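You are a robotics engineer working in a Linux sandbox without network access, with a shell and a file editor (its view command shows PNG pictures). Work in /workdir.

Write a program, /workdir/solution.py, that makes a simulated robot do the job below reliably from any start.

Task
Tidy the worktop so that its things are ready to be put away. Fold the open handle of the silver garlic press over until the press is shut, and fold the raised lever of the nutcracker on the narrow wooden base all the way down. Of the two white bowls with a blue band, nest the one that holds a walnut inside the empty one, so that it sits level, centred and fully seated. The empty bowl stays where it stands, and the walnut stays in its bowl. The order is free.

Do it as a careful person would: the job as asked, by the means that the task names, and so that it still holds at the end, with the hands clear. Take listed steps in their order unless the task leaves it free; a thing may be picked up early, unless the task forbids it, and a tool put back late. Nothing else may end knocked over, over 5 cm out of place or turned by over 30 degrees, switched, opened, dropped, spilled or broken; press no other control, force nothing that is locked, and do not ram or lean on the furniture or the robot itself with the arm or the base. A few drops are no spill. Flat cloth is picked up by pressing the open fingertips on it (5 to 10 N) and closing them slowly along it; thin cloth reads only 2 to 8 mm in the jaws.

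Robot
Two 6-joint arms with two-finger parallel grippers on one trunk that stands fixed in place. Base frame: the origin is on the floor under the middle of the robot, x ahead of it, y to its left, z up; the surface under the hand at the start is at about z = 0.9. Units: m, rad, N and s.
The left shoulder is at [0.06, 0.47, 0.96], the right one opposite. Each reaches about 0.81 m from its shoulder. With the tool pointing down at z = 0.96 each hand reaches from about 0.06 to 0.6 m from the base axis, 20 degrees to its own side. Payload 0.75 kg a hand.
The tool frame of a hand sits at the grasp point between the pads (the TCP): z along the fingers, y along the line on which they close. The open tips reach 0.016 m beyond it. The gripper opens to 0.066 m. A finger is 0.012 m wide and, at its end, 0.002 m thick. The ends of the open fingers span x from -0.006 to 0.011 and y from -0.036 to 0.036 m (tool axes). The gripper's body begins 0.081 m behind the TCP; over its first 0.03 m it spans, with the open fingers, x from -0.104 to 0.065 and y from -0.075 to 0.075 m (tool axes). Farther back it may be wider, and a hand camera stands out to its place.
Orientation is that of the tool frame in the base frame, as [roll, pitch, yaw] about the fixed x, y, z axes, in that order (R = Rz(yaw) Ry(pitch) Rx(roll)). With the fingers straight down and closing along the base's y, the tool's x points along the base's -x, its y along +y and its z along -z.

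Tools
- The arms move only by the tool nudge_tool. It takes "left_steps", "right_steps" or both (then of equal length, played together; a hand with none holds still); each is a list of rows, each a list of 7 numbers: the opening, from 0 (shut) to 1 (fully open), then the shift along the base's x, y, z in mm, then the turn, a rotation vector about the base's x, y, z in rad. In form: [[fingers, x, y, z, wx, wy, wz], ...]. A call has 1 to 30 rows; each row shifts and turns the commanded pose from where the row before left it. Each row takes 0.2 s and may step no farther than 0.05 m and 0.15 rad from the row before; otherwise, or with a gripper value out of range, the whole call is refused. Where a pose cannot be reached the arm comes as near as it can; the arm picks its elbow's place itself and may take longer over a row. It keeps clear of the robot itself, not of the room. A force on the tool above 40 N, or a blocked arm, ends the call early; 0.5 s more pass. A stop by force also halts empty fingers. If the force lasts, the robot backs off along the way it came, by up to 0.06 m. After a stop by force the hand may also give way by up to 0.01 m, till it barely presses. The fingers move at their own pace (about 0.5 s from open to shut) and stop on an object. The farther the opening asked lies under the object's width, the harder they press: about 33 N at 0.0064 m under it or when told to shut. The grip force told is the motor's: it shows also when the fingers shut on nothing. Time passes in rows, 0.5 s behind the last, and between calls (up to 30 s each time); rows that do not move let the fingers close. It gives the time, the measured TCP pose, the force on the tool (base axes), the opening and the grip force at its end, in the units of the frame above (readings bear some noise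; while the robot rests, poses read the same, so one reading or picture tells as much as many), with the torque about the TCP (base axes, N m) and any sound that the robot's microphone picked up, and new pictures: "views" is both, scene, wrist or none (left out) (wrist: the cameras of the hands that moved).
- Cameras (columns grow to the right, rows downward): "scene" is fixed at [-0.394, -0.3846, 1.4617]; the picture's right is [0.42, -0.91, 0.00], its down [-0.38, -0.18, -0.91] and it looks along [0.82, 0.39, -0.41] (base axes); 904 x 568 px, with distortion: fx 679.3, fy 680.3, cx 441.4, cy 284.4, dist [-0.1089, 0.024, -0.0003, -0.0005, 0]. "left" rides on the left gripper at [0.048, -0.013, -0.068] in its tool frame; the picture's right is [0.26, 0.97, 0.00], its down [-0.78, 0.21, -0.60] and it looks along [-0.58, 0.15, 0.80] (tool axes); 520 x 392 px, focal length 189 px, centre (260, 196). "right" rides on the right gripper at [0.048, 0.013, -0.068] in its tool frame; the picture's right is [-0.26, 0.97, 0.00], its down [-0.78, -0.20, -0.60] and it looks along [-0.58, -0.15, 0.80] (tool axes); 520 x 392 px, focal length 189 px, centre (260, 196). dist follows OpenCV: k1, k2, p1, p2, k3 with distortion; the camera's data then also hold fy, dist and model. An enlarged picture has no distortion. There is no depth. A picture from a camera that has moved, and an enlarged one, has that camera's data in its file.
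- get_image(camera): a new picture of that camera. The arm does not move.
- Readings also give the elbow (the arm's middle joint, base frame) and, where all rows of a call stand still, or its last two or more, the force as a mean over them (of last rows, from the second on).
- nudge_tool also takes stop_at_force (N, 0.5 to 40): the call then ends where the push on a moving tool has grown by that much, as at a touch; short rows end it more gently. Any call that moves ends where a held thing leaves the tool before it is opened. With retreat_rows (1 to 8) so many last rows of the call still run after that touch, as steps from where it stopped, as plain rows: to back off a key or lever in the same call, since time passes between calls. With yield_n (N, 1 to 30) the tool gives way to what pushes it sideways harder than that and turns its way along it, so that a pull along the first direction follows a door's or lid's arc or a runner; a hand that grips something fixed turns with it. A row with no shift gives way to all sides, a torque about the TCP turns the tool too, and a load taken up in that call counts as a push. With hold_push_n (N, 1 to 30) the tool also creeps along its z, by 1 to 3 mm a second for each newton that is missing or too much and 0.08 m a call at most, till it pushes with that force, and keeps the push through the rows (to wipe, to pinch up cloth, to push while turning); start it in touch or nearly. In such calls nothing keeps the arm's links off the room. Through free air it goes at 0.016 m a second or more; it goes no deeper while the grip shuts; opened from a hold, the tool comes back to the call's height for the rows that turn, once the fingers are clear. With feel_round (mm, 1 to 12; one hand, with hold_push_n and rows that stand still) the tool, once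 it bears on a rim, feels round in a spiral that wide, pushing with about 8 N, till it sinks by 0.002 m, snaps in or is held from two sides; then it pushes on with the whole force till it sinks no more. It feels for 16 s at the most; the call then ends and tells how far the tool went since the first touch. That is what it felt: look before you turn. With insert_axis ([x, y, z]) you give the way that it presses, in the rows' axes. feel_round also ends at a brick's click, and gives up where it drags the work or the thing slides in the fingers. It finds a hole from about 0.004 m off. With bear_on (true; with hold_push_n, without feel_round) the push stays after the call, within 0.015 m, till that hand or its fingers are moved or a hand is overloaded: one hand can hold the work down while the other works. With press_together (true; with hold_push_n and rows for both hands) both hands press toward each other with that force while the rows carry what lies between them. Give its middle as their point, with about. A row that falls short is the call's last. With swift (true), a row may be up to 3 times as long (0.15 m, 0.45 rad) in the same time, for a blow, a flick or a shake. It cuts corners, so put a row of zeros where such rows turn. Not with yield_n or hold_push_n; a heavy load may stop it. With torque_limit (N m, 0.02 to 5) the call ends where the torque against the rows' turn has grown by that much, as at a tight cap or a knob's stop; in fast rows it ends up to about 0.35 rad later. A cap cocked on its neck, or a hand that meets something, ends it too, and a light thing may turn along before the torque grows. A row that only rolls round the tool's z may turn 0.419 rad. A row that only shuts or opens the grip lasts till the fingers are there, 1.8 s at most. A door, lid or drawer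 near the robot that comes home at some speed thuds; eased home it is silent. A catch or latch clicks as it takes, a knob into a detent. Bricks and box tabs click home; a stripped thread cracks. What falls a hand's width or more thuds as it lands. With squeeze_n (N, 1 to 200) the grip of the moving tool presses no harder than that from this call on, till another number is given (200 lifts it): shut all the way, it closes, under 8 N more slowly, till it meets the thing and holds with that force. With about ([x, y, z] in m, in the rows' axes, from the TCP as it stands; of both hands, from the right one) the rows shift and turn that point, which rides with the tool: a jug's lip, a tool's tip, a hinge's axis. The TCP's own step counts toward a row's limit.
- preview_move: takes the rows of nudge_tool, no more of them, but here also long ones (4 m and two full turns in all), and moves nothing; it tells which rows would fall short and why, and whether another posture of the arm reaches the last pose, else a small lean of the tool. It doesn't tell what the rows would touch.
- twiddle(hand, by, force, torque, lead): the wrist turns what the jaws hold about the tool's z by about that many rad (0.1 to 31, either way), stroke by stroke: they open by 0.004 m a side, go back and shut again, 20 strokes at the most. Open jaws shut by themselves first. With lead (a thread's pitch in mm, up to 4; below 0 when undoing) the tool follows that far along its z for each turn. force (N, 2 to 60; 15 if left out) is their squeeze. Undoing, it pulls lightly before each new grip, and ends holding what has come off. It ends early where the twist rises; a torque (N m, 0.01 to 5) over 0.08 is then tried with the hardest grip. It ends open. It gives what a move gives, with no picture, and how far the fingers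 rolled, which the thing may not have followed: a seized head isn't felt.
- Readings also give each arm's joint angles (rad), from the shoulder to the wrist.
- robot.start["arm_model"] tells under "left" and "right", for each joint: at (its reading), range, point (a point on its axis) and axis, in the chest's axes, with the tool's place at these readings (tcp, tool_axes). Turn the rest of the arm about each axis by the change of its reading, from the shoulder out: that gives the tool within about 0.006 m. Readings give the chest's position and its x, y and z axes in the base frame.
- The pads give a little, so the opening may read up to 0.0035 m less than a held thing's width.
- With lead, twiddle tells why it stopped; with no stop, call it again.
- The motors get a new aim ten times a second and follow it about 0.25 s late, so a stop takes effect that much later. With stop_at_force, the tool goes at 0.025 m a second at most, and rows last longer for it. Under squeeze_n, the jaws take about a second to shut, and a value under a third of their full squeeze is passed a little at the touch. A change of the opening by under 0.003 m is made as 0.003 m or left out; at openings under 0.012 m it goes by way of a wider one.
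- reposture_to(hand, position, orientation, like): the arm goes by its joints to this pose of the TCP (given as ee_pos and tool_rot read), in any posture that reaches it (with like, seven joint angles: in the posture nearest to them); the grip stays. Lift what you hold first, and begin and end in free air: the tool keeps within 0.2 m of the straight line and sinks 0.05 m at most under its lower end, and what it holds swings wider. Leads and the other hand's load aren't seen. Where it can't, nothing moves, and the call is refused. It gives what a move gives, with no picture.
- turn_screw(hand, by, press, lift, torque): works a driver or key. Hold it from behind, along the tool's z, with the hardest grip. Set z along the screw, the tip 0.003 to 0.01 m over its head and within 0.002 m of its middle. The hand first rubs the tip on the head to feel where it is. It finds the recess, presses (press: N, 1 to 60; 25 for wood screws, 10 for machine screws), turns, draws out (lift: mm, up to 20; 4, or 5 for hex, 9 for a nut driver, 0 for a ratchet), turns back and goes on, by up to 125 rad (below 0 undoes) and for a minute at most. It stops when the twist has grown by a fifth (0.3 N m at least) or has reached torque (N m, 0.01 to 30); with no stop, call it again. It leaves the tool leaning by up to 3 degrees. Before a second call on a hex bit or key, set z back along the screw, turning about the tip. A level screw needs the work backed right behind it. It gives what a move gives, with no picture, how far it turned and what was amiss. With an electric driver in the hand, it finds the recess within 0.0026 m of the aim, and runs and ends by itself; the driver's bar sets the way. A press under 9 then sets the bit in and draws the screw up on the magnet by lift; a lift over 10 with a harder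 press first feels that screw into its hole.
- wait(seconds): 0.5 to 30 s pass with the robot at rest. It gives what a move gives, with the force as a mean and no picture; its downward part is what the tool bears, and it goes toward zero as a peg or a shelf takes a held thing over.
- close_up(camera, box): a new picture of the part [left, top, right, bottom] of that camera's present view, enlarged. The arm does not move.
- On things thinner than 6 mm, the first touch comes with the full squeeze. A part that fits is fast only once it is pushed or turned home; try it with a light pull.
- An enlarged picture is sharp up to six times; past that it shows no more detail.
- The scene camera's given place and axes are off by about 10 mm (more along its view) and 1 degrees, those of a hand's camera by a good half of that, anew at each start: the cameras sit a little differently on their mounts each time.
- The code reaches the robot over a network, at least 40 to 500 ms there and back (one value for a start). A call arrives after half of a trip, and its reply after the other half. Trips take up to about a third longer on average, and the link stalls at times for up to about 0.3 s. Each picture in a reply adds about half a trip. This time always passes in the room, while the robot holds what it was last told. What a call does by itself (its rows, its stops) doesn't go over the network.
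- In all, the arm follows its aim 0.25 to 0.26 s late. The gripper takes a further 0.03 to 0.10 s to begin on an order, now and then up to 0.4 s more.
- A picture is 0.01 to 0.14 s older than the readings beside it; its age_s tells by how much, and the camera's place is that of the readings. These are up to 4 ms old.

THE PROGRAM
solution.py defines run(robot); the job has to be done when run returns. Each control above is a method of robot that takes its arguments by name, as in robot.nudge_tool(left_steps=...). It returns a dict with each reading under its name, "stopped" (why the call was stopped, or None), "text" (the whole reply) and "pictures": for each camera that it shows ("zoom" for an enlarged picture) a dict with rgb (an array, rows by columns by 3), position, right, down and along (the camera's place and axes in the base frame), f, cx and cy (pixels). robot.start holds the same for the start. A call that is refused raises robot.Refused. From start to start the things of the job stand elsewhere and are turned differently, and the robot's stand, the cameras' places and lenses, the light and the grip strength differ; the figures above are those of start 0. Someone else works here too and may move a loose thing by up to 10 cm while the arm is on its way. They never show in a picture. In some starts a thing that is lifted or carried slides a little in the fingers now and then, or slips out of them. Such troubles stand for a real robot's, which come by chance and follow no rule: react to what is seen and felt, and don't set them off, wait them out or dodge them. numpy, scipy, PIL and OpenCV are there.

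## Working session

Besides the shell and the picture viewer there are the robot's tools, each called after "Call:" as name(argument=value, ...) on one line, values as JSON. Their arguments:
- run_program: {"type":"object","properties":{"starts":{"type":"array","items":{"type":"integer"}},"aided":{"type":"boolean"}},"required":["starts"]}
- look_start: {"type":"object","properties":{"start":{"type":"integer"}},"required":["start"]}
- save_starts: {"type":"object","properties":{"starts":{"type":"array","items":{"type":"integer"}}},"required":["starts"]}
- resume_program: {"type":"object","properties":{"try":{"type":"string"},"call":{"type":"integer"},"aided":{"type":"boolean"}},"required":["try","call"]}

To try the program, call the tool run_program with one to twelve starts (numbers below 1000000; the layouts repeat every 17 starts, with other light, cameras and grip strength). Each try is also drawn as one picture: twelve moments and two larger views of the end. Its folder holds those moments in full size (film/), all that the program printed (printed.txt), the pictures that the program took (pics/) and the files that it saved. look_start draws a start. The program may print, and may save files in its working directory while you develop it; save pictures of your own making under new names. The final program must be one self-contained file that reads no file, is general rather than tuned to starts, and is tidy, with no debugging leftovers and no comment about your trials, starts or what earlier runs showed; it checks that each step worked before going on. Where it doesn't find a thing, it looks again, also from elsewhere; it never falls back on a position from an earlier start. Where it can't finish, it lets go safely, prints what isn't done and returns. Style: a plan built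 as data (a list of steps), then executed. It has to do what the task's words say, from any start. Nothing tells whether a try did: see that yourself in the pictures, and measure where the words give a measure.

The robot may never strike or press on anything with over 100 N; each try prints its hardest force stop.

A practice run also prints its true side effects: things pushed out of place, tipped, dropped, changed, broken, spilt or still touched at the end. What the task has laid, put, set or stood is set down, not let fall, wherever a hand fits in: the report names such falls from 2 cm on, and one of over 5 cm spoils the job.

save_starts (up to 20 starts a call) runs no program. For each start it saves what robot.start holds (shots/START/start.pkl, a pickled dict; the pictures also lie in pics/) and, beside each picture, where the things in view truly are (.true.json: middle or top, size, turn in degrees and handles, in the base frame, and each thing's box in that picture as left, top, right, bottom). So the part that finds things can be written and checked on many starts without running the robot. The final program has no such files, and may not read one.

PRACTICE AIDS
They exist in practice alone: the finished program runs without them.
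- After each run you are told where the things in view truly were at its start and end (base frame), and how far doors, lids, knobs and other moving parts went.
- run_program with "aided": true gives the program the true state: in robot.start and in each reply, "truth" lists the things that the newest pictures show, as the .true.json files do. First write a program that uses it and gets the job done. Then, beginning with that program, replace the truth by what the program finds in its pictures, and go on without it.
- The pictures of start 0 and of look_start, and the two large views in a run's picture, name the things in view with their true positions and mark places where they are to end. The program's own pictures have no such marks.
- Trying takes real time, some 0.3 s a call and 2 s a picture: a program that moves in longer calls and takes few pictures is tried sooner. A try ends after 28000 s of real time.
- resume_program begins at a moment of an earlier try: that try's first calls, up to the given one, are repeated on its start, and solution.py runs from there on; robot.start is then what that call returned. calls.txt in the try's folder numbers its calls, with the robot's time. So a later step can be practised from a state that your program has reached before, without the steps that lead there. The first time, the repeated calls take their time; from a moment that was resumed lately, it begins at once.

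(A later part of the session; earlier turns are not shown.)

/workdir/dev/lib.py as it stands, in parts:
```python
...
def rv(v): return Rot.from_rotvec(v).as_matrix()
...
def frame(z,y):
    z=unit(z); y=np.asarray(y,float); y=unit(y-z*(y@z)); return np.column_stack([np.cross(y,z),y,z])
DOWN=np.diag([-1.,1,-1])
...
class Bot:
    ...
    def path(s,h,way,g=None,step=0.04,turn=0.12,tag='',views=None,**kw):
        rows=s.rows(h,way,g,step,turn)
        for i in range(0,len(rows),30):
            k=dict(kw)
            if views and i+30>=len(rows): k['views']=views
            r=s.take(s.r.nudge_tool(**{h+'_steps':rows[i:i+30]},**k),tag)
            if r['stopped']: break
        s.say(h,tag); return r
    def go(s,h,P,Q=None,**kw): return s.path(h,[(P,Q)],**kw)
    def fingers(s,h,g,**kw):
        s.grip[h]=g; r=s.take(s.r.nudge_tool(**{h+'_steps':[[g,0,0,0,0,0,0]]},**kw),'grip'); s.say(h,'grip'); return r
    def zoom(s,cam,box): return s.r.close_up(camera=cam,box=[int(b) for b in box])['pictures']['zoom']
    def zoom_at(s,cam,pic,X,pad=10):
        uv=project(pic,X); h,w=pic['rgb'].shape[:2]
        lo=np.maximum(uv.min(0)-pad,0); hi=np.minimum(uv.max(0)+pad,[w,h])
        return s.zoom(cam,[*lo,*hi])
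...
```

```bash
cd /workdir; cut -c1-420 runs/003_start2/printed.txt | grep -v '^\(left_\|right_\|chest\)'; ls runs/003_start2/pics | grep png | tr '\n' ' '; cat > dev/mont.py <<'E'
import sys,cv2,numpy as np
def mont(files,cols=2,w=800,out='/workdir/m.png'):
    ims=[]
    for f in files:
        im=cv2.imread(f) if isinstance(f,str) else f
        im=cv2.resize(im,(w,int(im.shape[0]*w/im.shape[1])),interpolation=cv2.INTER_AREA)
        if isinstance(f,str): cv2.putText(im,f.split('/')[-1][:-4],(5,18),0,0.6,(0,0,255),2)
        ims.append(im)
    h=max(i.shape[0] for i in ims); ims=[np.pad(i,((0,h-i.shape[0]),(0,0),(0,0))) for i in ims]
    while len(ims)%cols: ims.append(np.zeros_like(ims[0]))
    cv2.imwrite(out,np.vstack([np.hstack(ims[i:i+cols]) for i in range(0,len(ims),cols)]))
if __name__=='__main__': mont(sys.argv[3:],int(sys.argv[1]),int(sys.argv[2]))
E
python3 dev/mont.py 2 760 runs/003_start2/pics/*zoom.png; python3 -c "
import cv2,glob
for f in sorted(glob.glob('runs/003_start2/pics/*zoom.png')): print(cv2.imread(f).shape, open(f[:-3]+'json').read())"
```

```text
 t=2.3 right p=[0.3751, -0.194, 1.1169] rot=[-3.13, -0.003, -3.14] F=[-15.2, -14.4, -14.0] T=[0.23, -0.16, 0.06] w=0.066 gf=0.1 q=[0.723, 0.25, 0.0, 1.047, -0.007, 1.854, 0.719] stop=None {}
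time_s: 2.3
right joints allow a turn about the tool's z of: [2.269, -3.665]
[np.float64(0.37700000000000006), np.float64(-0.192), 1.12]
zero t=3.4 right p=[0.3758, -0.1927, 1.1171] rot=[-3.13, -0.002, -3.14] F=[-14.8, -13.5, -13.0] T=[0.28, -0.17, 0.05] w=0.066 gf=0.1 q=[0.724, 0.255, 0.0, 1.04, -0.007, 1.855, 0.721] stop=None {}
zero t=4.6 right p=[0.3759, -0.1925, 1.1173] rot=[-3.131, -0.002, -3.14] F=[-13.3, -12.0, -11.0] T=[0.27, -0.12, 0.09] w=0.066 gf=0.1 q=[0.724, 0.257, 0.0, 1.038, -0.007, 1.855, 0.721] stop=None {}
 t=5.7 right p=[0.3765, -0.1913, 1.1195] rot=[-3.134, 0.0, -3.14] F=[-15.3, -13.2, -13.1] T=[0.08, -0.25, -0.02] w=0.066 gf=0.0 q=[0.724, 0.26, 0.0, 1.025, -0.005, 1.861, 0.721] stop=None {}
 t=6.7 right p=[0.3777, -0.1904, 1.1195] rot=[3.136, 0.0, -3.14] F=[2.3, 1.7, 5.4] T=[-0.28, 0.18, -0.08] w=0.066 gf=0.0 q=[0.721, 0.26, 0.0, 1.025, 0.005, 1.854, 0.719] stop=None {}
 t=8.6 right p=[0.4108, -0.2518, 1.1422] rot=[-3.138, 0.278, -3.138] F=[14.4, 11.3, 11.8] T=[-0.05, 0.3, -0.04] w=0.066 gf=0.2 q=[0.635, 0.065, 0.0, 1.241, -0.166, 1.613, 0.606] stop=None {}
 t=12.0 left p=[0.4118, 0.1324, 1.1186] rot=[3.129, 0.004, 3.14] F=[-5.4, 5.5, -1.5] T=[-0.31, -0.21, -0.06] w=0.066 gf=0.0 q=[0.768, 0.726, 0.0, 0.227, -0.012, 2.194, 0.759] stop=None {}
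 t=16.3 left p=[0.439, 0.1375, 1.0782] rot=[-3.116, -0.002, 1.58] F=[10.5, -9.1, 10.9] T=[0.31, 0.26, 0.04] w=0.066 gf=0.0 q=[0.714, 0.674, 0.0, 0.482, 0.017, 2.007, -0.843] stop=None {}
grip t=18.5 left p=[0.4395, 0.1377, 1.077] rot=[-3.115, -0.004, 1.572] F=[11.6, -10.4, 11.2] T=[0.21, 0.32, -0.06] w=0.0 gf=24.0 q=[0.714, 0.674, 0.0, 0.487, 0.016, 2.004, -0.85] stop=None {}
{'stopped': None, 'text': 'right hand would fall short: row 1 (row 1: the arm is stretched; short by 0.388 m and 0.0 rad; no clear posture reaches the last pose from here)', 'right hand would fall short': 'row 1 (row 1: the arm is stretched; short by 0.388 m and 0.0 rad; no clear posture reaches the last pose from here)', 'truth': [{'name': 'garlic press handle', 'centre': [0.44, 0.047, 0.966], 'handles': [[0.44, -0.
{'stopped': None, 'text': 'taken', 'taken': ''}
time_s: 20.8
000_left.png 000_right.png 000_scene.png 001_right.png 007_zoom.png 008_right.png 009_zoom.png 010_left.png 010_scene.png 011_zoom.png 012_left.png 012_scene.png 013_zoom.png 014_left.png 016_left.png (392, 520, 3) {"position": [0.3301, -0.1784, 1.188], "right": [0.2544, 0.9671, 0.005], "down": [0.7761, -0.2072, 0.5956], "along": [0.577, -0.1476, -0.8033], "f": 189.3, "cx": 260.0, "cy": 196.0, "age_s": 0.027}
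(392, 520, 3) {"position": [0.3466, -0.2393, 1.1943], "right": [0.2435, 0.9677, 0.0654], "down": [0.5821, -0.1997, 0.7882], "along": [0.7758, -0.1539, -0.6119], "f": 189.3, "cx": 260.0, "cy": 196.0, "age_s": 0.029}
(392, 520, 3) {"position": [0.363, 0.1183, 1.1864], "right": [-0.253, 0.9675, 0.0087], "down": [0.774, 0.197, 0.6017], "along": [0.5804, 0.159, -0.7987], "f": 189.3, "cx": 260.0, "cy": 196.0, "age_s": 0.037}
(392, 520, 3) {"position": [0.4273, 0.1836, 1.1466], "right": [0.9644, 0.2631, -0.0251], "down": [0.2267, -0.7749, 0.5901], "along": [0.1359, -0.5748, -0.8069], "f": 189.3, "cx": 260.0, "cy": 196.0, "age_s": 0.036}
```

View /workdir/m.png

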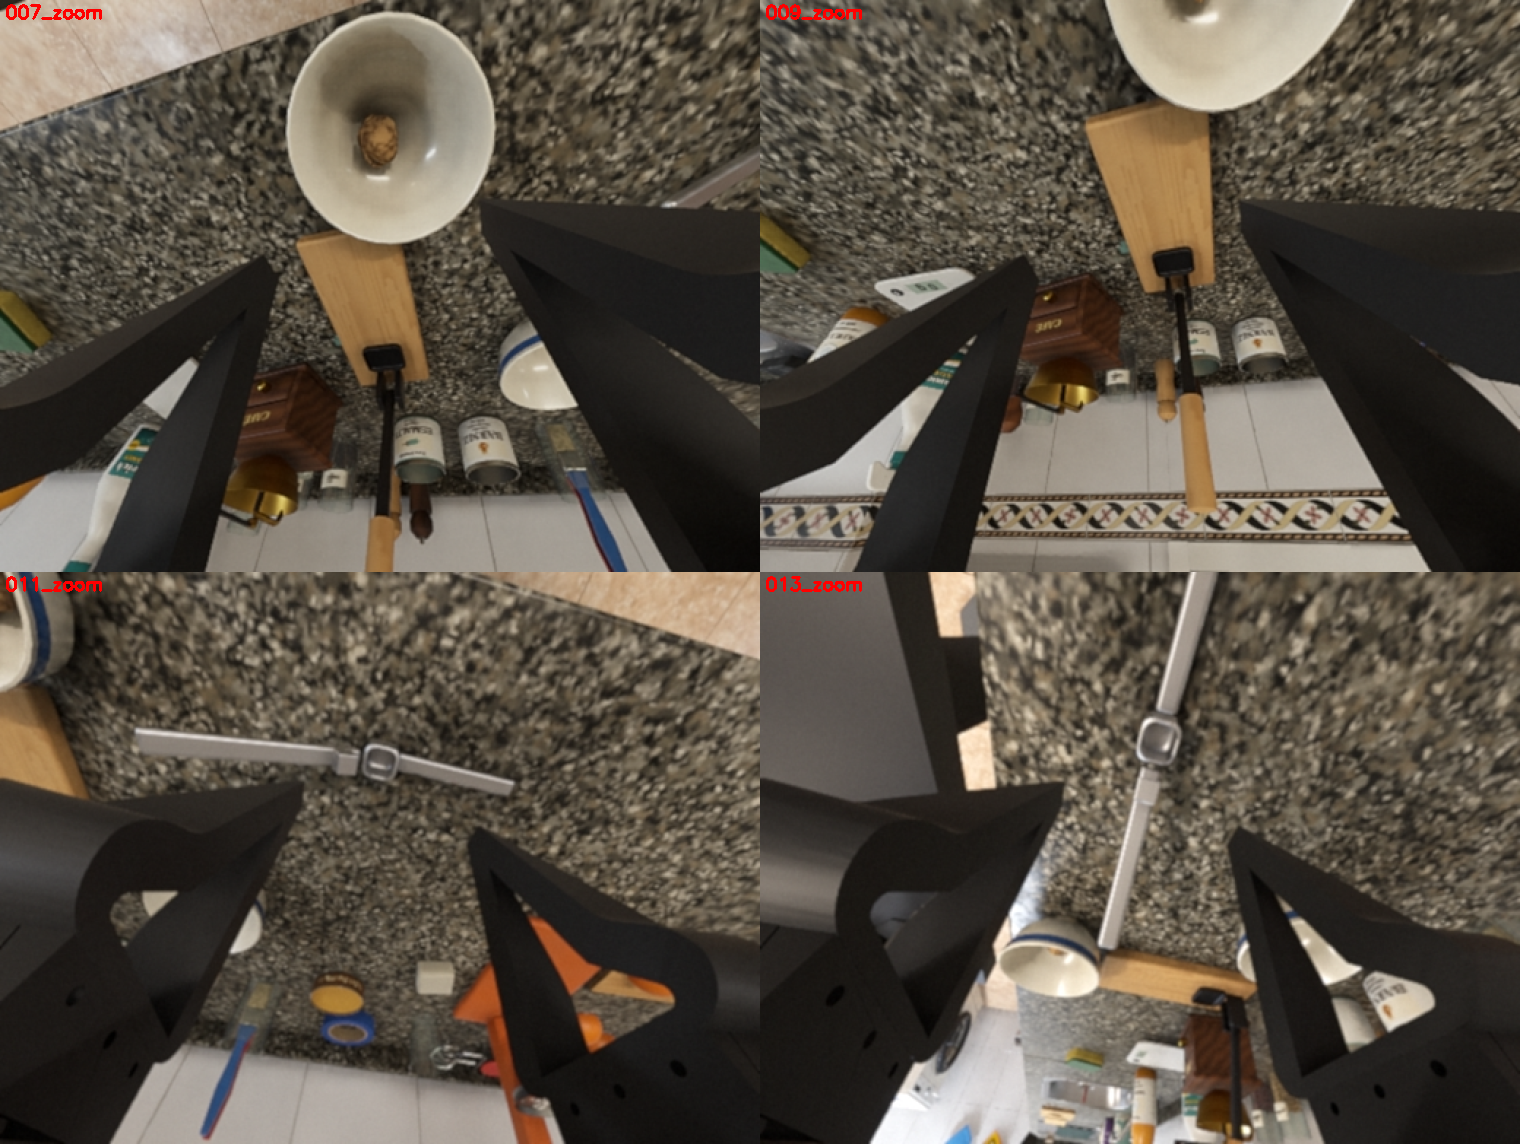

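```bash
cd /workdir && cat > solution.py <<'E'
import sys; sys.path.insert(0,'/workdir/dev')
from lib import *
def run(robot):
    b=Bot(robot)
    T={t['name']:t for t in robot.start['truth'][::-1]}
    G=np.array(T['garlic press handle']['pivot']); N=np.array(T['nutcracker lever']['pivot']); B=N+[-0.306,0.065,0]
    def st(): print('    ',[(t['name'],t.get('now'),t['centre'],t.get('yaw'),t.get('tilt')) for t in b.last['truth'] if 'garlic' in t['name'] or 'nutcr' in t['name']])
    def lev(a,r=0.2): a=np.radians(a); return N+r*np.array([-np.cos(a),0,np.sin(a)])
    def ori(a): return rv([0,-np.radians((a+7)/87*68),0])@DOWN
    b.go('right',lev(80)-0.09*ori(80)[:,2],ori(80),views='both')
    b.go('right',lev(80),ori(80),step=0.02,views='both'); st()
    b.fingers('right',0,squeeze_n=15,views='wrist'); st()
    for seg in ([75,70,65],[60,55,50,45,40],[35,30,25,20,15],[10,5,0,-5],[-8]):
        b.path('right',[(lev(a),ori(a)) for a in seg],views='scene'); st()
    b.fingers('right',1,views='both'); st()
    b.go('right',lev(-7)+[0,0,0.15],views='scene'); st()
    # press
    def hp(a,r=0.135): a=np.radians(a); return G+r*np.array([0,np.cos(a),np.sin(a)])
    def ho(t): return rv([-np.radians(t),0,0])@rv([0,0,-np.pi/2])@DOWN
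    print(ho(35))
    b.go('left',hp(151)-0.08*ho(40)[:,2],ho(40),g=0.7,views='both')
    b.go('left',hp(151),ho(40),step=0.02,views='both'); st()
    b.fingers('left',0,squeeze_n=6,views='both'); st()
    for seg in ([146,141,136],range(130,95,-6),range(94,60,-6),range(58,20,-6),[16,10,5,1]):
        b.path('left',[(hp(a),ho(40*a/151)) for a in seg],views='scene'); st()
    b.fingers('left',0.7,views='both'); st()
    b.go('left',hp(0)+[0,0,0.15],views='both'); st()
E
```

```text
(no output)
```

Call:
run_program(starts=[2], aided=true)

```text
start 2: the program ran to its end; ended at 44 s after 20 calls; force stops 1, the hardest at 45 N; side effects: garlic press was pushed out of place; picture: runs/004_start2/film.png
truly, at the start (base frame, m): garlic press handle middle [0.44, 0.047, 0.966], turned to 150.0 degrees (shut 0.0, open 150.0); nutcracker lever middle [0.658, -0.257, 1.105], turned to -79.9 degrees (shut -80.0, open 7.0); bowl middle [0.377, -0.192, 0.935], turned -90.0 degrees; coffee mill crank middle [0.66, -0.452, 1.103], turned to 0.0 degrees (shut 0.0, open 360.0); walnut middle [0.376, -0.203, 0.918], turned -91.0 degrees; garlic press middle [0.44, 0.192, 0.914], turned -90.0 degrees; sponge middle [0.48, -0.78, 0.916]; lever nutcracker middle [0.58, -0.257, 0.936], turned -90.0 degrees
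truly, at the end (base frame, m): garlic press handle middle [0.437, 0.337, 0.966], turned to 150.0 degrees (shut 0.0, open 150.0); nutcracker lever middle [0.54, -0.255, 0.945], turned to 7.0 degrees (shut -80.0, open 7.0); bowl middle [0.377, -0.192, 0.935], turned -90.0 degrees; lever nutcracker middle [0.581, -0.256, 0.936], turned -90.0 degrees; coffee mill crank middle [0.66, -0.452, 1.103], turned to 0.0 degrees (shut 0.0, open 360.0); bowl middle [0.66, -0.044, 0.935], turned 71.0 degrees; coffee mill middle [0.73, -0.44, 0.99], turned -80.0 degrees; coffee mill drawer middle [0.72, -0.442, 0.929], slid to 0.0 (shut 0.0, open 0.075); waxing pad middle [0.78, 0.3, 0.915]; open paint tin middle [0.88, -0.247, 0.942], turned -80.0 degrees; citrus press middle [0.755, 0.463, 1.017], turned -90.0 degrees
truly, parts that move: garlic press handle turns from 0 (shut) to 150 (open) degrees: 150 at the start, 112.7 to 150 on the way, 150 at the end; nutcracker lever turns from -80 (shut) to 7 (open) degrees: -79.9 at the start, -80 to 7 on the way, 7 at the end; coffee mill crank turns from 0 (shut) to 360 (open) degrees: 0 at the start, 0 to 0 on the way, 0 at the end; coffee mill drawer slides from 0 (shut) to 75 (open) mm: 0 at the start, 0 to 0 on the way, 0 at the end; top linen drawer slides from 0 (shut) to 400 (open) mm: 0 at the start, 0 to 0 on the way, 0 at the end; pepper mill top turns from 0 (shut) to 360 (open) degrees: -0 at the start, -0 to -0 on the way, -0 at the end; salt mill top turns from 0 (shut) to 360 (open) degrees: -0 at the start, -0 to -0 on the way, -0 at the end
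-90.0, 0), ('garlic press', None, [0.437, 0.209, 0.915], -89.0, 3)]
 t=33.7 left p=[0.4458, 0.0804, 1.072] rot=[3.135, 0.475, 1.564] F=[22.2, -17.5, 7.8] T=[-0.33, -0.19, 0.14] w=0.0178 gf=7.6 q=[0.66, 0.48, 0.0, 0.922, 0.37, 1.442, -0.909] stop=None {}
     [('garlic press handle', 113.8, [0.446, 0.106, 1.007], None, None), ('nutcracker lever', 7.0, [0.54, -0.255, 0.945], None, None), ('lever nutcracker', None, [0.581, -0.256, 0.936], -90.0, 0), ('garlic press', None, [0.445, 0.214, 0.919], -90.0, 4)]
 t=35.8 left p=[0.4373, 0.1681, 1.0628] rot=[3.135, 0.309, 1.559] F=[19.2, -14.0, 10.5] T=[0.13, 0.29, -0.14] w=0.0178 gf=8.2 q=[0.569, 0.311, 0.0, 1.175, 0.257, 1.487, -1.012] stop=None {}
     [('garlic press handle', 112.7, [0.437, 0.196, 0.996], None, None), ('nutcracker lever', 7.0, [0.54, -0.255, 0.945], None, None), ('lever nutcracker', None, [0.581, -0.256, 0.936], -90.0, 0), ('garlic press', None, [0.437, 0.307, 0.914], -91.0, 0)]
 t=38.1 left p=[0.4377, 0.2345, 0.984] rot=[-3.138, 0.104, 1.564] F=[15.8, -10.6, 5.1] T=[0.12, 0.35, -0.02] w=0.0182 gf=6.5 q=[0.517, 0.278, 0.0, 1.459, 0.093, 1.358, -1.079] stop=None {}
     [('garlic press handle', 150.0, [0.436, 0.299, 0.955], None, None), ('nutcracker lever', 7.0, [0.54, -0.255, 0.945], None, None), ('lever nutcracker', None, [0.581, -0.256, 0.936], -90.0, 0)]
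 t=39.9 left p=[0.4403, 0.2461, 0.9464] rot=[3.112, 0.016, 1.573] F=[4.1, -3.1, 6.8] T=[0.16, 0.39, -0.01] w=0.0178 gf=6.0 q=[0.532, 0.302, 0.0, 1.546, -0.002, 1.258, -1.037] stop=None {}
     [('garlic press handle', 150.0, [0.437, 0.314, 0.933], None, None), ('nutcracker lever', 7.0, [0.54, -0.255, 0.945], None, None), ('lever nutcracker', None, [0.581, -0.256, 0.936], -90.0, 0)]
grip t=41.5 left p=[0.4398, 0.2464, 0.9447] rot=[3.116, 0.012, 1.571] F=[3.5, -1.9, 5.7] T=[0.0, 0.21, 0.02] w=0.0459 gf=0.0 q=[0.534, 0.305, 0.0, 1.548, -0.003, 1.258, -1.037] stop=None {}
     [('garlic press handle', 150.0, [0.437, 0.337, 0.966], None, None), ('nutcracker lever', 7.0, [0.54, -0.255, 0.945], None, None), ('lever nutcracker', None, [0.581, -0.256, 0.936], -90.0, 0)]
 t=43.3 left p=[0.4421, 0.2426, 1.0649] rot=[3.138, -0.005, 1.571] F=[-6.8, 4.8, -10.1] T=[-0.23, -0.19, -0.03] w=0.0459 gf=0.1 q=[0.539, 0.305, 0.0, 1.143, -0.007, 1.693, -1.033] stop=None {}
     [('garlic press handle', 150.0, [0.437, 0.337, 0.966], None, None), ('nutcracker lever', 7.0, [0.54, -0.255, 0.945], None, None), ('lever nutcracker', None, [0.581, -0.256, 0.936], -90.0, 0)]
```

```bash
cd /workdir; cut -c1-260 runs/004_start2/printed.txt | sed 's/q=\[[^]]*\]//; s/None, None//g' | head -34; ls runs/004_start2/pics | grep png | tr '\n' ' '
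```

```text
 t=2.7 right p=[0.5634, -0.2604, 1.1853] rot=[-3.131, 1.169, -3.14] F=[-13.6, -10.4, -7.7] T=[-0.04, 0.21, -0.22] w=0.066 gf=0.1  stop=None {}
 t=4.8 right p=[0.6483, -0.2532, 1.1583] rot=[-3.133, 1.197, -3.127] F=[-19.1, -8.9, -6.9] T=[-0.16, 0.13, -0.27] w=0.066 gf=0.0  stop=None {}
     [('garlic press handle', 150.0, [0.44, 0.047, 0.966], ), ('nutcracker lever', -79.9, [0.658, -0.257, 1.105], ), ('lever nutcracker', None, [0.58, -0.257, 0.936], -90.0, 0), ('garlic press', None, [0.44, 0.192, 0.914], -90.0, 0)]
grip t=8.1 right p=[0.6511, -0.2562, 1.1589] rot=[3.126, 1.195, 3.124] F=[-8.6, -4.6, 0.1] T=[0.27, 0.19, -0.05] w=0.0215 gf=15.2  stop=None {}
     [('garlic press handle', 150.0, [0.44, 0.047, 0.966], ), ('nutcracker lever', -80.0, [0.658, -0.257, 1.105], ), ('lever nutcracker', None, [0.58, -0.257, 0.936], -90.0, 0), ('garlic press', None, [0.44, 0.192, 0.914], -90.0, 0)]
 t=9.7 right p=[0.605, -0.2552, 1.1433] rot=[-3.131, 0.996, -3.131] F=[14.8, 7.3, 10.1] T=[0.16, -0.26, 0.15] w=0.0211 gf=13.2  stop=None {}
     [('garlic press handle', 150.0, [0.44, 0.047, 0.966], ), ('nutcracker lever', -63.7, [0.619, -0.257, 1.092], ), ('lever nutcracker', None, [0.58, -0.257, 0.936], -90.0, 0), ('garlic press', None, [0.44, 0.192, 0.914], -90.0, 0)]
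 t=12.4 right p=[0.5263, -0.254, 1.0802] rot=[-3.131, 0.613, -3.133] F=[1.1, 1.6, 0.1] T=[-0.16, 0.12, -0.1] w=0.0 gf=0.0  stop=stopped in row 5 (right hand): the held thing left the tool; the commanded pose is
     [('garlic press handle', 150.0, [0.44, 0.047, 0.966], ), ('nutcracker lever', 7.0, [0.539, -0.257, 0.945], ), ('lever nutcracker', None, [0.58, -0.257, 0.936], -90.0, 0), ('garlic press', None, [0.44, 0.192, 0.914], -90.0, 0)]
 t=14.3 right p=[0.4902, -0.2556, 1.0247] rot=[3.133, 0.326, -3.142] F=[1.9, 1.6, 6.2] T=[0.07, -0.28, 0.0] w=0.0 gf=0.0  stop=None {}
     [('garlic press handle', 150.0, [0.44, 0.047, 0.966], ), ('nutcracker lever', 7.0, [0.539, -0.257, 0.945], ), ('lever nutcracker', None, [0.58, -0.257, 0.936], -90.0, 0), ('garlic press', None, [0.44, 0.192, 0.914], -90.0, 0)]
 t=16.1 right p=[0.4816, -0.2593, 0.9659] rot=[3.129, 0.066, 3.141] F=[-23.3, -12.2, 17.7] T=[-0.09, -0.25, 0.04] w=0.0 gf=0.1  stop=None {}
     [('garlic press handle', 150.0, [0.44, 0.047, 0.966], ), ('nutcracker lever', 7.0, [0.539, -0.257, 0.945], ), ('lever nutcracker', None, [0.58, -0.257, 0.936], -90.0, 0), ('garlic press', None, [0.44, 0.192, 0.914], -90.0, 0)]
 t=17.4 right p=[0.4829, -0.2598, 0.967] rot=[3.126, 0.047, -3.14] F=[14.2, 6.1, 10.4] T=[-0.1, 0.39, 0.0] w=0.0 gf=0.1  stop=stopped in row 1 (right hand): the force on the tool passed its limit at 45 N (the re
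     [('garlic press handle', 150.0, [0.44, 0.047, 0.966], ), ('nutcracker lever', 7.0, [0.539, -0.257, 0.945], ), ('lever nutcracker', None, [0.58, -0.257, 0.936], -90.0, 0), ('garlic press', None, [0.44, 0.192, 0.914], -90.0, 0)]
grip t=18.9 right p=[0.4837, -0.26, 0.9677] rot=[3.128, 0.056, -3.142] F=[8.9, 3.6, 5.5] T=[-0.24, 0.25, 0.02] w=0.0653 gf=0.0  stop=None {}
     [('garlic press handle', 150.0, [0.44, 0.047, 0.966], ), ('nutcracker lever', 7.0, [0.54, -0.255, 0.945], ), ('lever nutcracker', None, [0.581, -0.256, 0.936], -90.0, 0), ('garlic press', None, [0.44, 0.192, 0.914], -90.0, 0)]
 t=20.6 right p=[0.4841, -0.2576, 1.0881] rot=[3.126, 0.059, 3.138] F=[-20.5, -11.1, -11.1] T=[0.02, -0.17, -0.03] w=0.0653 gf=0.0  stop=None {}
     [('garlic press handle', 150.0, [0.44, 0.047, 0.966], ), ('nutcracker lever', 7.0, [0.54, -0.255, 0.945], ), ('lever nutcracker', None, [0.581, -0.256, 0.936], -90.0, 0), ('garlic press', None, [0.44, 0.192, 0.914], -90.0, 0)]
[[-0.      1.      0.    ]
 [ 0.8192  0.     -0.5736]
 [-0.5736 -0.     -0.8192]]
 t=24.6 left p=[0.4383, 0.0455, 1.0507] rot=[-3.126, 0.693, 1.588] F=[-17.9, 14.4, -9.2] T=[-0.11, -0.31, 0.19] w=0.0459 gf=0.0  stop=None {}
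 t=26.5 left p=[0.438, -0.0105, 0.9956] rot=[-3.133, 0.695, 1.573] F=[-17.7, 17.8, -4.6] T=[0.1, 0.31, -0.23] w=0.0459 gf=0.0  stop=None {}
     [('garlic press handle', 150.0, [0.44, 0.047, 0.966], ), ('nutcracker lever', 7.0, [0.54, -0.255, 0.945], ), ('lever nutcracker', None, [0.581, -0.256, 0.936], -90.0, 0), ('garlic press', None, [0.44, 0.192, 0.914], -90.0, 0)]
grip t=29.8 left p=[0.4385, -0.0118, 0.9959] rot=[-3.14, 0.696, 1.565] F=[-9.9, 9.3, -0.5] T=[0.19, 0.12, -0.17] w=0.0175 gf=7.3  stop=None {}
     [('garlic press handle', 150.0, [0.442, 0.047, 0.966], ), ('nutcracker lever', 7.0, [0.54, -0.255, 0.945], ), ('lever nutcracker', None, [0.581, -0.256, 0.936], -90.0, 0), ('garlic press', None, [0.438, 0.192, 0.914], -89.0, 0)]
 t=31.5 left p=[0.4405, 0.0073, 1.001] rot=[-3.107, 0.609, 1.585] F=[-4.8, 2.7, -9.5] T=[-0.3, -0.15, 0.14] w=0.0178 gf=8.1  stop=None {}
     [('garlic press handle', 148.5, [0.442, 0.065, 0.968], ), ('nutcracker lever', 7.0, [0.54, -0.255, 0.945], ), ('lever nutcracker', None, [0.581, -0.256, 0.936], -90.0, 0), ('garlic press', None, [0.437, 0.209, 0.915], -89.0, 3)]
 t=33.7 left p=[0.4458, 0.0804, 1.072] rot=[3.135, 0.475, 1.564] F=[22.2, -17.5, 7.8] T=[-0.33, -0.19, 0.14] w=0.0178 gf=7.6  stop=None {}
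     [('garlic press handle', 113.8, [0.446, 0.106, 1.007], ), ('nutcracker lever', 7.0, [0.54, -0.255, 0.945], ), ('lever nutcracker', None, [0.581, -0.256, 0.936], -90.0, 0), ('garlic press', None, [0.445, 0.214, 0.919], -90.0, 4)]
 t=35.8 left p=[0.4373, 0.1681, 1.0628] rot=[3.135, 0.309, 1.559] F=[19.2, -14.0, 10.5] T=[0.13, 0.29, -0.14] w=0.0178 gf=8.2  stop=None {}
     [('garlic press handle', 112.7, [0.437, 0.196, 0.996], ), ('nutcracker lever', 7.0, [0.54, -0.255, 0.945], ), ('lever nutcracker', None, [0.581, -0.256, 0.936], -90.0, 0), ('garlic press', None, [0.437, 0.307, 0.914], -91.0, 0)]
 t=38.1 left p=[0.4377, 0.2345, 0.984] rot=[-3.138, 0.104, 1.564] F=[15.8, -10.6, 5.1] T=[0.12, 0.35, -0.02] w=0.0182 gf=6.5  stop=None {}
000_left.png 000_right.png 000_scene.png 001_right.png 001_scene.png 002_right.png 002_scene.png 003_right.png 004_scene.png 005_scene.png 006_scene.png 007_scene.png 008_scene.png 009_right.png 009_scene.png 010_scene.png 011_left.png 011_scene.png 012_left.png 012_scene.png 013_left.png 013_scene.png 014_scene.png 015_scene.png 016_scene.png 017_scene.png 018_scene.png 019_left.png 019_scene.png 020_left.png 020_scene.png 
```

View /workdir/runs/004_start2/film.png

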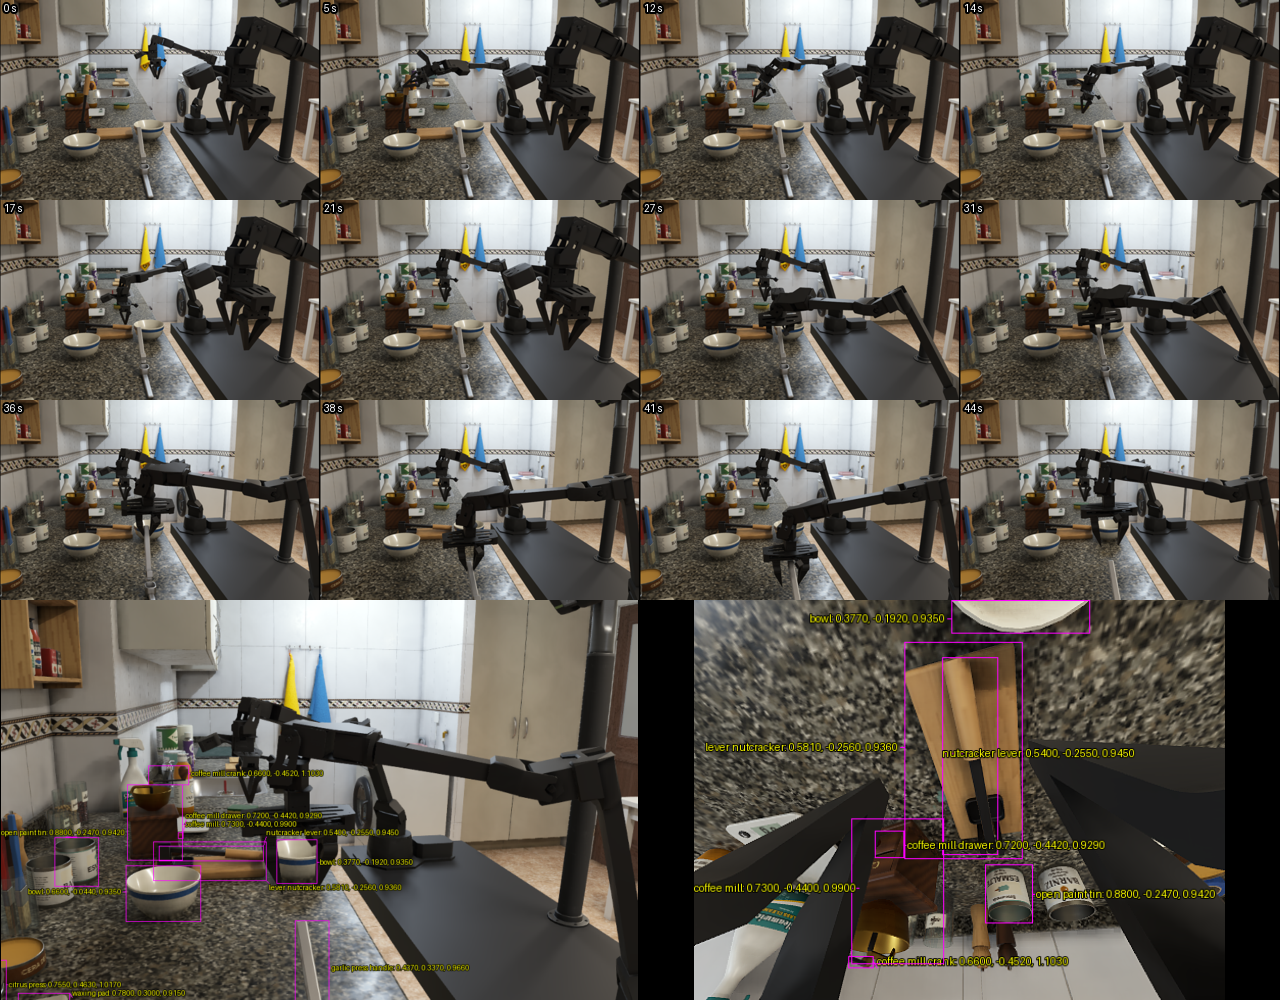

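```bash
cd /workdir && grep -o 'stopped in row.*' runs/004_start2/printed.txt; sed -n 11,13p runs/004_start2/calls.txt | cut -c1-100; cat > solution.py <<'E'
import sys; sys.path.insert(0,'/workdir/dev')
from lib import *
def run(robot):
    b=Bot(robot)
    G=np.array([0.44,0.108,0.931])
    def st(): print('    ',[(t.get('now'),t['centre'],t.get('yaw'),t.get('tilt')) for t in b.last['truth'] if 'garlic' in t['name']])
    def hp(a,r=0.135): a=np.radians(a); return G+r*np.array([0,np.cos(a),np.sin(a)])
    def ho(t): return rv([-np.radians(t),0,0])@rv([0,0,-np.pi/2])@DOWN
    b.fingers('left',0,squeeze_n=1.5,views='wrist'); st()
    for seg in ([146,141,136],[130,125,120],[115,110,105],[100,95,90],[85,80,75],range(70,45,-6),range(40,20,-6),[16,10,5]):
        b.path('left',[(hp(a),ho(40*a/151)) for a in seg],views='wrist'); st()
    b.fingers('left',0.7,views='both'); st()
    b.go('left',hp(0)+[0,0,0.15],views='both'); st()
E
```

```text
stopped in row 5 (right hand): the held thing left the tool; the commanded pose is now the measured one {}
stopped in row 1 (right hand): the force on the tool passed its limit at 45 N (the readings are from after the stop); the commanded pose is now the measured one {}
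11 24.6 s nudge_tool
12 26.5 s nudge_tool
13 29.8 s nudge_tool
```

Call:
resume_program(try="runs/004_start2", call=12, aided=true)

```text
start 2: the program ran to its end; ended at 48 s after 11 calls; force stops 1, the hardest at 45 N; side effects: none; picture: runs/005_start2/film.png
truly, at the start (base frame, m): garlic press handle middle [0.44, 0.047, 0.966], turned to 150.0 degrees (shut 0.0, open 150.0); nutcracker lever middle [0.658, -0.257, 1.105], turned to -79.9 degrees (shut -80.0, open 7.0); bowl middle [0.377, -0.192, 0.935], turned -90.0 degrees; coffee mill crank middle [0.66, -0.452, 1.103], turned to 0.0 degrees (shut 0.0, open 360.0); walnut middle [0.376, -0.203, 0.918], turned -91.0 degrees; garlic press middle [0.44, 0.192, 0.914], turned -90.0 degrees; sponge middle [0.48, -0.78, 0.916]; lever nutcracker middle [0.58, -0.257, 0.936], turned -90.0 degrees
truly, at the end (base frame, m): garlic press handle middle [0.439, 0.182, 0.931], turned to -0.0 degrees (shut 0.0, open 150.0); nutcracker lever middle [0.54, -0.255, 0.945], turned to 7.0 degrees (shut -80.0, open 7.0); bowl middle [0.377, -0.192, 0.935], turned -90.0 degrees; garlic press middle [0.439, 0.196, 0.914], turned -89.0 degrees; lever nutcracker middle [0.581, -0.256, 0.936], turned -90.0 degrees; coffee mill crank middle [0.66, -0.452, 1.103], turned to 0.0 degrees (shut 0.0, open 360.0); bowl middle [0.66, -0.044, 0.935], turned 71.0 degrees; coffee mill middle [0.73, -0.44, 0.99], turned -80.0 degrees; coffee mill drawer middle [0.72, -0.442, 0.929], slid to 0.0 (shut 0.0, open 0.075); waxing pad middle [0.78, 0.3, 0.915]; open paint tin middle [0.88, -0.247, 0.942], turned -80.0 degrees; citrus press middle [0.755, 0.463, 1.017], turned -90.0 degrees
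truly, parts that move: garlic press handle turns from 0 (shut) to 150 (open) degrees: 150 at the start, -0 to 150 on the way, -0 at the end; nutcracker lever turns from -80 (shut) to 7 (open) degrees: -79.9 at the start, -80 to 7 on the way, 7 at the end; coffee mill crank turns from 0 (shut) to 360 (open) degrees: 0 at the start, 0 to 0 on the way, 0 at the end; coffee mill drawer slides from 0 (shut) to 75 (open) mm: 0 at the start, 0 to 0 on the way, 0 at the end; top linen drawer slides from 0 (shut) to 400 (open) mm: 0 at the start, 0 to 0 on the way, 0 at the end; pepper mill top turns from 0 (shut) to 360 (open) degrees: -0 at the start, -0 to -0 on the way, -0 at the end
33.6 left p=[0.4432, 0.0391, 1.0479] rot=[-3.136, 0.555, 1.566] F=[-2.6, 1.8, -11.4] T=[-0.32, -0.2, 0.08] w=0.0182 gf=3.3 q=[0.703, 0.541, 0.0, 0.925, 0.433, 1.325, -0.908] stop=None {}
     [(123.1, [0.444, 0.077, 0.99], None, None), (None, [0.442, 0.199, 0.914], -90.0, 2)]
 t=35.1 left p=[0.4423, 0.0712, 1.0698] rot=[3.126, 0.496, 1.564] F=[19.6, -16.6, 4.3] T=[-0.34, -0.2, 0.12] w=0.0182 gf=3.5 q=[0.675, 0.475, 0.0, 0.942, 0.377, 1.401, -0.902] stop=None {}
     [(107.6, [0.443, 0.091, 1.001], None, None), (None, [0.442, 0.196, 0.915], -90.0, 1)]
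 t=36.8 left p=[0.44, 0.1074, 1.0724] rot=[3.133, 0.429, 1.563] F=[20.7, -16.4, 8.6] T=[-0.33, -0.23, 0.15] w=0.0178 gf=3.0 q=[0.635, 0.408, 0.0, 1.019, 0.342, 1.45, -0.939] stop=None {}
     [(92.5, [0.441, 0.108, 1.001], None, None), (None, [0.441, 0.195, 0.914], -90.0, 0)]
 t=38.3 left p=[0.4401, 0.1447, 1.0632] rot=[-3.14, 0.348, 1.579] F=[20.0, -13.5, 6.1] T=[-0.33, -0.21, 0.16] w=0.0182 gf=2.9 q=[0.595, 0.356, 0.0, 1.112, 0.286, 1.477, -0.967] stop=None {}
     [(77.7, [0.44, 0.126, 1.0], None, None), (None, [0.441, 0.195, 0.914], -90.0, 0)]
 t=40.4 left p=[0.4378, 0.2035, 1.0289] rot=[-3.135, 0.211, 1.564] F=[18.8, -11.6, 7.3] T=[0.07, 0.36, -0.04] w=0.0182 gf=2.2 q=[0.534, 0.283, 0.0, 1.311, 0.187, 1.447, -1.059] stop=None {}
     [(47.1, [0.439, 0.157, 0.983], None, None), (None, [0.436, 0.194, 0.914], -87.0, 1)]
 t=42.1 left p=[0.4383, 0.2331, 0.9862] rot=[3.142, 0.106, 1.565] F=[14.7, -9.0, 4.8] T=[0.12, 0.39, 0.03] w=0.0178 gf=2.0 q=[0.518, 0.278, 0.0, 1.452, 0.093, 1.361, -1.075] stop=None {}
     [(23.3, [0.439, 0.172, 0.96], None, None), (None, [0.437, 0.192, 0.914], -88.0, 1)]
 t=43.8 left p=[0.4394, 0.2456, 0.9538] rot=[3.114, 0.032, 1.562] F=[3.9, -1.4, 6.5] T=[0.18, 0.37, -0.02] w=0.0178 gf=1.8 q=[0.529, 0.291, 0.0, 1.539, 0.012, 1.272, -1.054] stop=None {}
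     [(8.1, [0.439, 0.181, 0.941], None, None), (None, [0.439, 0.196, 0.914], -89.0, 0)]
grip t=45.2 left p=[0.4396, 0.2454, 0.9525] rot=[3.112, 0.03, 1.562] F=[4.6, -1.6, 7.1] T=[0.14, 0.37, -0.03] w=0.0459 gf=0.1 q=[0.529, 0.291, 0.0, 1.543, 0.01, 1.267, -1.052] stop=None {}
     [(-0.0, [0.439, 0.182, 0.931], None, None), (None, [0.439, 0.196, 0.914], -89.0, 0)]
 t=47.1 left p=[0.441, 0.2421, 1.066] rot=[3.137, 0.014, 1.564] F=[-8.7, 4.9, -9.5] T=[-0.11, -0.25, -0.04] w=0.0459 gf=0.0 q=[0.534, 0.293, 0.0, 1.157, 0.009, 1.679, -1.042] stop=None {}
     [(-0.0, [0.439, 0.182, 0.931], None, None), (None, [0.439, 0.196, 0.914], -89.0, 0)]
```

```bash
cd /workdir && cat > solution.py <<'E'
import sys; sys.path.insert(0,'/workdir/dev')
from lib import *
def run(robot):
    b=Bot(robot)
    T={t['name']:t for t in robot.start['truth'][::-1]}
    G=np.array(T['garlic press handle']['pivot']); N=np.array(T['nutcracker lever']['pivot']); B=N+[-0.306,0.065,0]; B[2]=0.971
    E=np.array([0.66,-0.044,0.971])
    sc=robot.start['pictures']['scene']
    def box(c,r=0.08,z0=0.9,z1=0.98): return np.array([[c[0]+i*r,c[1]+j*r,z] for i in(-1,1) for j in(-1,1) for z in(z0,z1)])
    def st(): print('    ',[(t['name'],t['centre'],t.get('yaw'),t.get('tilt')) for t in b.last['truth'] if t['name'] in('bowl','walnut')])
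    b.zoom_at('scene',sc,box(E),0); b.zoom_at('scene',sc,np.r_[box(N,0.05,0.9,1.22),box(N-[0.2,0,0],0.05,0.9,0.93)],0)
    az=np.radians(215); u=np.array([np.cos(az),np.sin(az),0]); lean=np.radians(15)
    R=frame(-u*np.sin(lean)-[0,0,np.cos(lean)],-u)
    print(R)
    P=B+u*0.0675+R[:,2]*0.000
    b.go('right',P-0.08*R[:,2]+[0,0,0.03],R,g=0.6,views='both')
    b.go('right',P-0.03*R[:,2],R,step=0.02,views='both')
    b.go('right',P,R,step=0.01,views='both'); st()
    b.zoom_at('scene',sc,box(B),0)
    b.fingers('right',0,views='both'); st()
    b.zoom_at('scene',sc,box(B),0)
    b.go('right',P+[0,0,0.03],R,step=0.01,views='both'); st()
    b.zoom_at('scene',sc,box(B,0.08,0.92,1.02),0)
    b.go('right',P+[0,0,0.09],R,step=0.02,views='both'); st()
    P2=E+u*0.0675
    b.go('right',P2+[0,0,0.09],R,step=0.03,views='both'); st()
    b.zoom_at('scene',sc,box(E,0.08,0.9,1.08),0)
    b.go('right',P2+[0,0,0.05],R,step=0.01,views='both'); st()
    b.go('right',P2+[0,0,0.025],R,step=0.005,views='both'); st()
    b.zoom_at('scene',sc,box(E,0.08,0.9,1.02),0)
    b.fingers('right',0.25,views='both'); st()
    b.go('right',P2+[0,0,0.025]-0.04*R[:,2],R,step=0.01,views='both'); st()
    b.go('right',P2+[-0.05,-0.05,0.12],R,g=1,views='both'); st()
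    b.zoom_at('scene',sc,box(E,0.08,0.9,1.0),0)
E
```

```text
(no output)
```

Call:
run_program(starts=[2], aided=true)

```text
start 2: the program crashed; ended at 23 s after 17 calls; force stops 0; side effects: mixing bowl tipped; nutcracker lever was not taken as far as it goes; picture: runs/006_start2/film.png
truly, at the start (base frame, m): garlic press handle middle [0.44, 0.047, 0.966], turned to 150.0 degrees (shut 0.0, open 150.0); nutcracker lever middle [0.658, -0.257, 1.105], turned to -79.9 degrees (shut -80.0, open 7.0); bowl middle [0.377, -0.192, 0.935], turned -90.0 degrees; coffee mill crank middle [0.66, -0.452, 1.103], turned to 0.0 degrees (shut 0.0, open 360.0); walnut middle [0.376, -0.203, 0.918], turned -91.0 degrees; garlic press middle [0.44, 0.192, 0.914], turned -90.0 degrees; sponge middle [0.48, -0.78, 0.916]; lever nutcracker middle [0.58, -0.257, 0.936], turned -90.0 degrees
truly, at the end (base frame, m): garlic press handle middle [0.44, 0.047, 0.966], turned to 150.0 degrees (shut 0.0, open 150.0); nutcracker lever middle [0.658, -0.257, 1.105], turned to -79.9 degrees (shut -80.0, open 7.0); bowl middle [0.554, -0.081, 0.95], turned -82.0 degrees; bowl middle [0.664, -0.041, 0.935], turned 70.0 degrees; lever nutcracker middle [0.58, -0.257, 0.936], turned -90.0 degrees; walnut middle [0.368, -0.204, 0.918], turned -54.0 degrees; top linen drawer middle [0.505, -0.09, 0.784], slid to 0.0 (shut 0.0, open 0.4); garlic press middle [0.44, 0.192, 0.914], turned -90.0 degrees; coffee mill crank middle [0.66, -0.452, 1.103], turned to 0.0 degrees (shut 0.0, open 360.0); coffee mill middle [0.73, -0.44, 0.99], turned -80.0 degrees; coffee mill drawer middle [0.72, -0.442, 0.929], slid to 0.0 (shut 0.0, open 0.075); open varnish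 tin middle [0.9, -0.127, 0.942], turned -80.0 degrees; open paint tin middle [0.88, -0.247, 0.942], turned -80.0 degrees; wide brush middle [0.908, 0.003, 1.011], turned -90.0 degrees; narrow brush middle [0.932, 0.003, 1.011], turned -90.0 degrees; brush jar middle [0.92, 0.003, 0.955], turned -90.0 degrees
truly, parts that move: garlic press handle turns from 0 (shut) to 150 (open) degrees: 150 at the start, 150 to 150 on the way, 150 at the end; nutcracker lever turns from -80 (shut) to 7 (open) degrees: -79.9 at the start, -79.9 to -79.9 on the way, -79.9 at the end; coffee mill crank turns from 0 (shut) to 360 (open) degrees: 0 at the start, 0 to 0 on the way, 0 at the end; top linen drawer slides from 0 (shut) to 400 (open) mm: 0 at the start, 0 to 0 on the way, 0 at the end; coffee mill drawer slides from 0 (shut) to 75 (open) mm: 0 at the start, 0 to 0 on the way, 0 at the end
.66, -0.044, 0.935], 71.0, 0)]
 t=11.6 right p=[0.3183, -0.2341, 0.9826] rot=[2.93, 0.007, 2.178] F=[0.1, 0.3, -13.9] T=[0.07, -0.11, 0.02] w=0.0036 gf=30.8 q=[0.763, -0.126, 0.0, 1.99, -0.044, 1.07, 1.742] stop=None {}
     [('bowl', [0.374, -0.204, 0.944], -97.0, 4), ('walnut', [0.37, -0.215, 0.927], -101.0, 42), ('bowl', [0.66, -0.044, 0.935], 71.0, 0)]
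 t=13.9 right p=[0.3251, -0.2274, 1.059] rot=[2.887, 0.002, 2.18] F=[1.6, 0.6, -13.4] T=[0.19, 0.03, 0.04] w=0.0036 gf=31.5 q=[0.763, -0.164, 0.0, 1.778, -0.042, 1.274, 1.731] stop=None {}
     [('bowl', [0.382, -0.196, 1.023], -97.0, 2), ('walnut', [0.379, -0.207, 1.005], -100.0, 43), ('bowl', [0.66, -0.044, 0.935], 71.0, 0)]
 t=17.0 right p=[0.5276, -0.1222, 1.0705] rot=[2.845, -0.005, 2.18] F=[-16.2, -11.8, -9.7] T=[-0.01, -0.16, -0.08] w=0.0036 gf=30.3 q=[0.641, 0.794, 0.0, 0.312, -0.003, 1.737, 1.6] stop=None {}
     [('bowl', [0.577, -0.094, 1.01], -98.0, 4), ('walnut', [0.573, -0.105, 0.993], -104.0, 42), ('bowl', [0.66, -0.044, 0.935], 71.0, 0)]
 t=18.8 right p=[0.5282, -0.1217, 1.0672] rot=[2.852, -0.005, 2.18] F=[-13.1, -9.0, -8.4] T=[0.01, -0.12, -0.07] w=0.0036 gf=30.9 q=[0.641, 0.815, 0.0, 0.283, -0.002, 1.754, 1.6] stop=None {}
     [('bowl', [0.581, -0.091, 1.03], -98.0, 3), ('walnut', [0.577, -0.101, 1.012], -100.0, 45), ('bowl', [0.66, -0.044, 0.935], 71.0, 0)]
 t=20.5 right p=[0.531, -0.1204, 1.0622] rot=[2.85, -0.005, 2.18] F=[-5.7, -2.8, -0.8] T=[-0.34, 0.39, -0.07] w=0.0036 gf=31.0 q=[0.639, 0.824, 0.0, 0.286, -0.002, 1.74, 1.599] stop=None {}
     [('bowl', [0.584, -0.089, 1.025], -98.0, 3), ('walnut', [0.58, -0.1, 1.007], -100.0, 45), ('bowl', [0.66, -0.044, 0.935], 71.0, 0)]
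grip t=22.5 right p=[0.5319, -0.12, 1.0639] rot=[2.845, -0.007, 2.18] F=[-7.2, -4.5, -1.0] T=[0.07, -0.08, 0.0] w=0.0165 gf=0.0 q=[0.639, 0.834, 0.0, 0.26, -0.002, 1.751, 1.599] stop=None {}
Traceback (most recent call last):
  File "solution.py", line 31, in run
    b.fingers('right',0.25,views='both'); st()
                                          ~~^^
  File "solution.py", line 10, in st
    def st(): print('    ',[(t['name'],t['centre'],t.get('yaw'),t.get('tilt')) for t in b.last['truth'] if t['name'] in('bowl','walnut')])
                                       ~^^^^^^^^^^
KeyError: 'centre'
```

```bash
cd /workdir; cut -c1-230 runs/006_start2/printed.txt | sed 's/q=\[[^]]*\]//' | sed -n 4,12p;  ls runs/006_start2/pics | grep png | tr '\n' ' '; P=runs/006_start2/pics; python3 dev/mont.py 3 560 $P/003_right.png $P/005_right.png $P/007_right.png $P/006_zoom.png $P/010_zoom.png $P/013_zoom.png $P/011_right.png $P/012_right.png $P/001_zoom.png
```

```text
 t=3.3 right p=[0.3039, -0.2447, 1.0814] rot=[2.881, 0.007, 2.183] F=[1.3, -0.4, 7.3] T=[-0.14, 0.25, 0.01] w=0.0399 gf=0.1  stop=None {}
 t=5.4 right p=[0.3151, -0.2332, 1.0005] rot=[2.882, 0.005, 2.178] F=[0.2, 2.3, 7.4] T=[-0.2, 0.17, -0.03] w=0.0399 gf=0.0  stop=None {}
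 t=7.4 right p=[0.3217, -0.2298, 0.9705] rot=[2.88, 0.004, 2.178] F=[0.7, 3.0, 6.9] T=[-0.26, 0.22, 0.01] w=0.0399 gf=0.1  stop=None {}
     [('bowl', [0.377, -0.192, 0.935], -90.0, 0), ('walnut', [0.376, -0.203, 0.918], -91.0, 43), ('bowl', [0.66, -0.044, 0.935], 71.0, 0)]
grip t=9.3 right p=[0.3221, -0.23, 0.9694] rot=[2.878, 0.0, 2.183] F=[-2.3, -0.3, 5.7] T=[-0.18, -0.11, 0.08] w=0.0036 gf=31.2  stop=None {}
     [('bowl', [0.379, -0.197, 0.937], -96.0, 3), ('walnut', [0.376, -0.207, 0.919], -96.0, 46), ('bowl', [0.66, -0.044, 0.935], 71.0, 0)]
 t=11.6 right p=[0.3183, -0.2341, 0.9826] rot=[2.93, 0.007, 2.178] F=[0.1, 0.3, -13.9] T=[0.07, -0.11, 0.02] w=0.0036 gf=30.8  stop=None {}
     [('bowl', [0.374, -0.204, 0.944], -97.0, 4), ('walnut', [0.37, -0.215, 0.927], -101.0, 42), ('bowl', [0.66, -0.044, 0.935], 71.0, 0)]
 t=13.9 right p=[0.3251, -0.2274, 1.059] rot=[2.887, 0.002, 2.18] F=[1.6, 0.6, -13.4] T=[0.19, 0.03, 0.04] w=0.0036 gf=31.5  stop=None {}
000_left.png 000_right.png 000_scene.png 001_zoom.png 002_zoom.png 003_right.png 003_scene.png 004_right.png 004_scene.png 005_right.png 005_scene.png 006_zoom.png 007_right.png 007_scene.png 008_zoom.png 009_right.png 009_scene.png 010_zoom.png 011_right.png 011_scene.png 012_right.png 012_scene.png 013_zoom.png 014_right.png 014_scene.png 015_right.png 015_scene.png 016_zoom.png 017_right.png 017_scene.png 
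```

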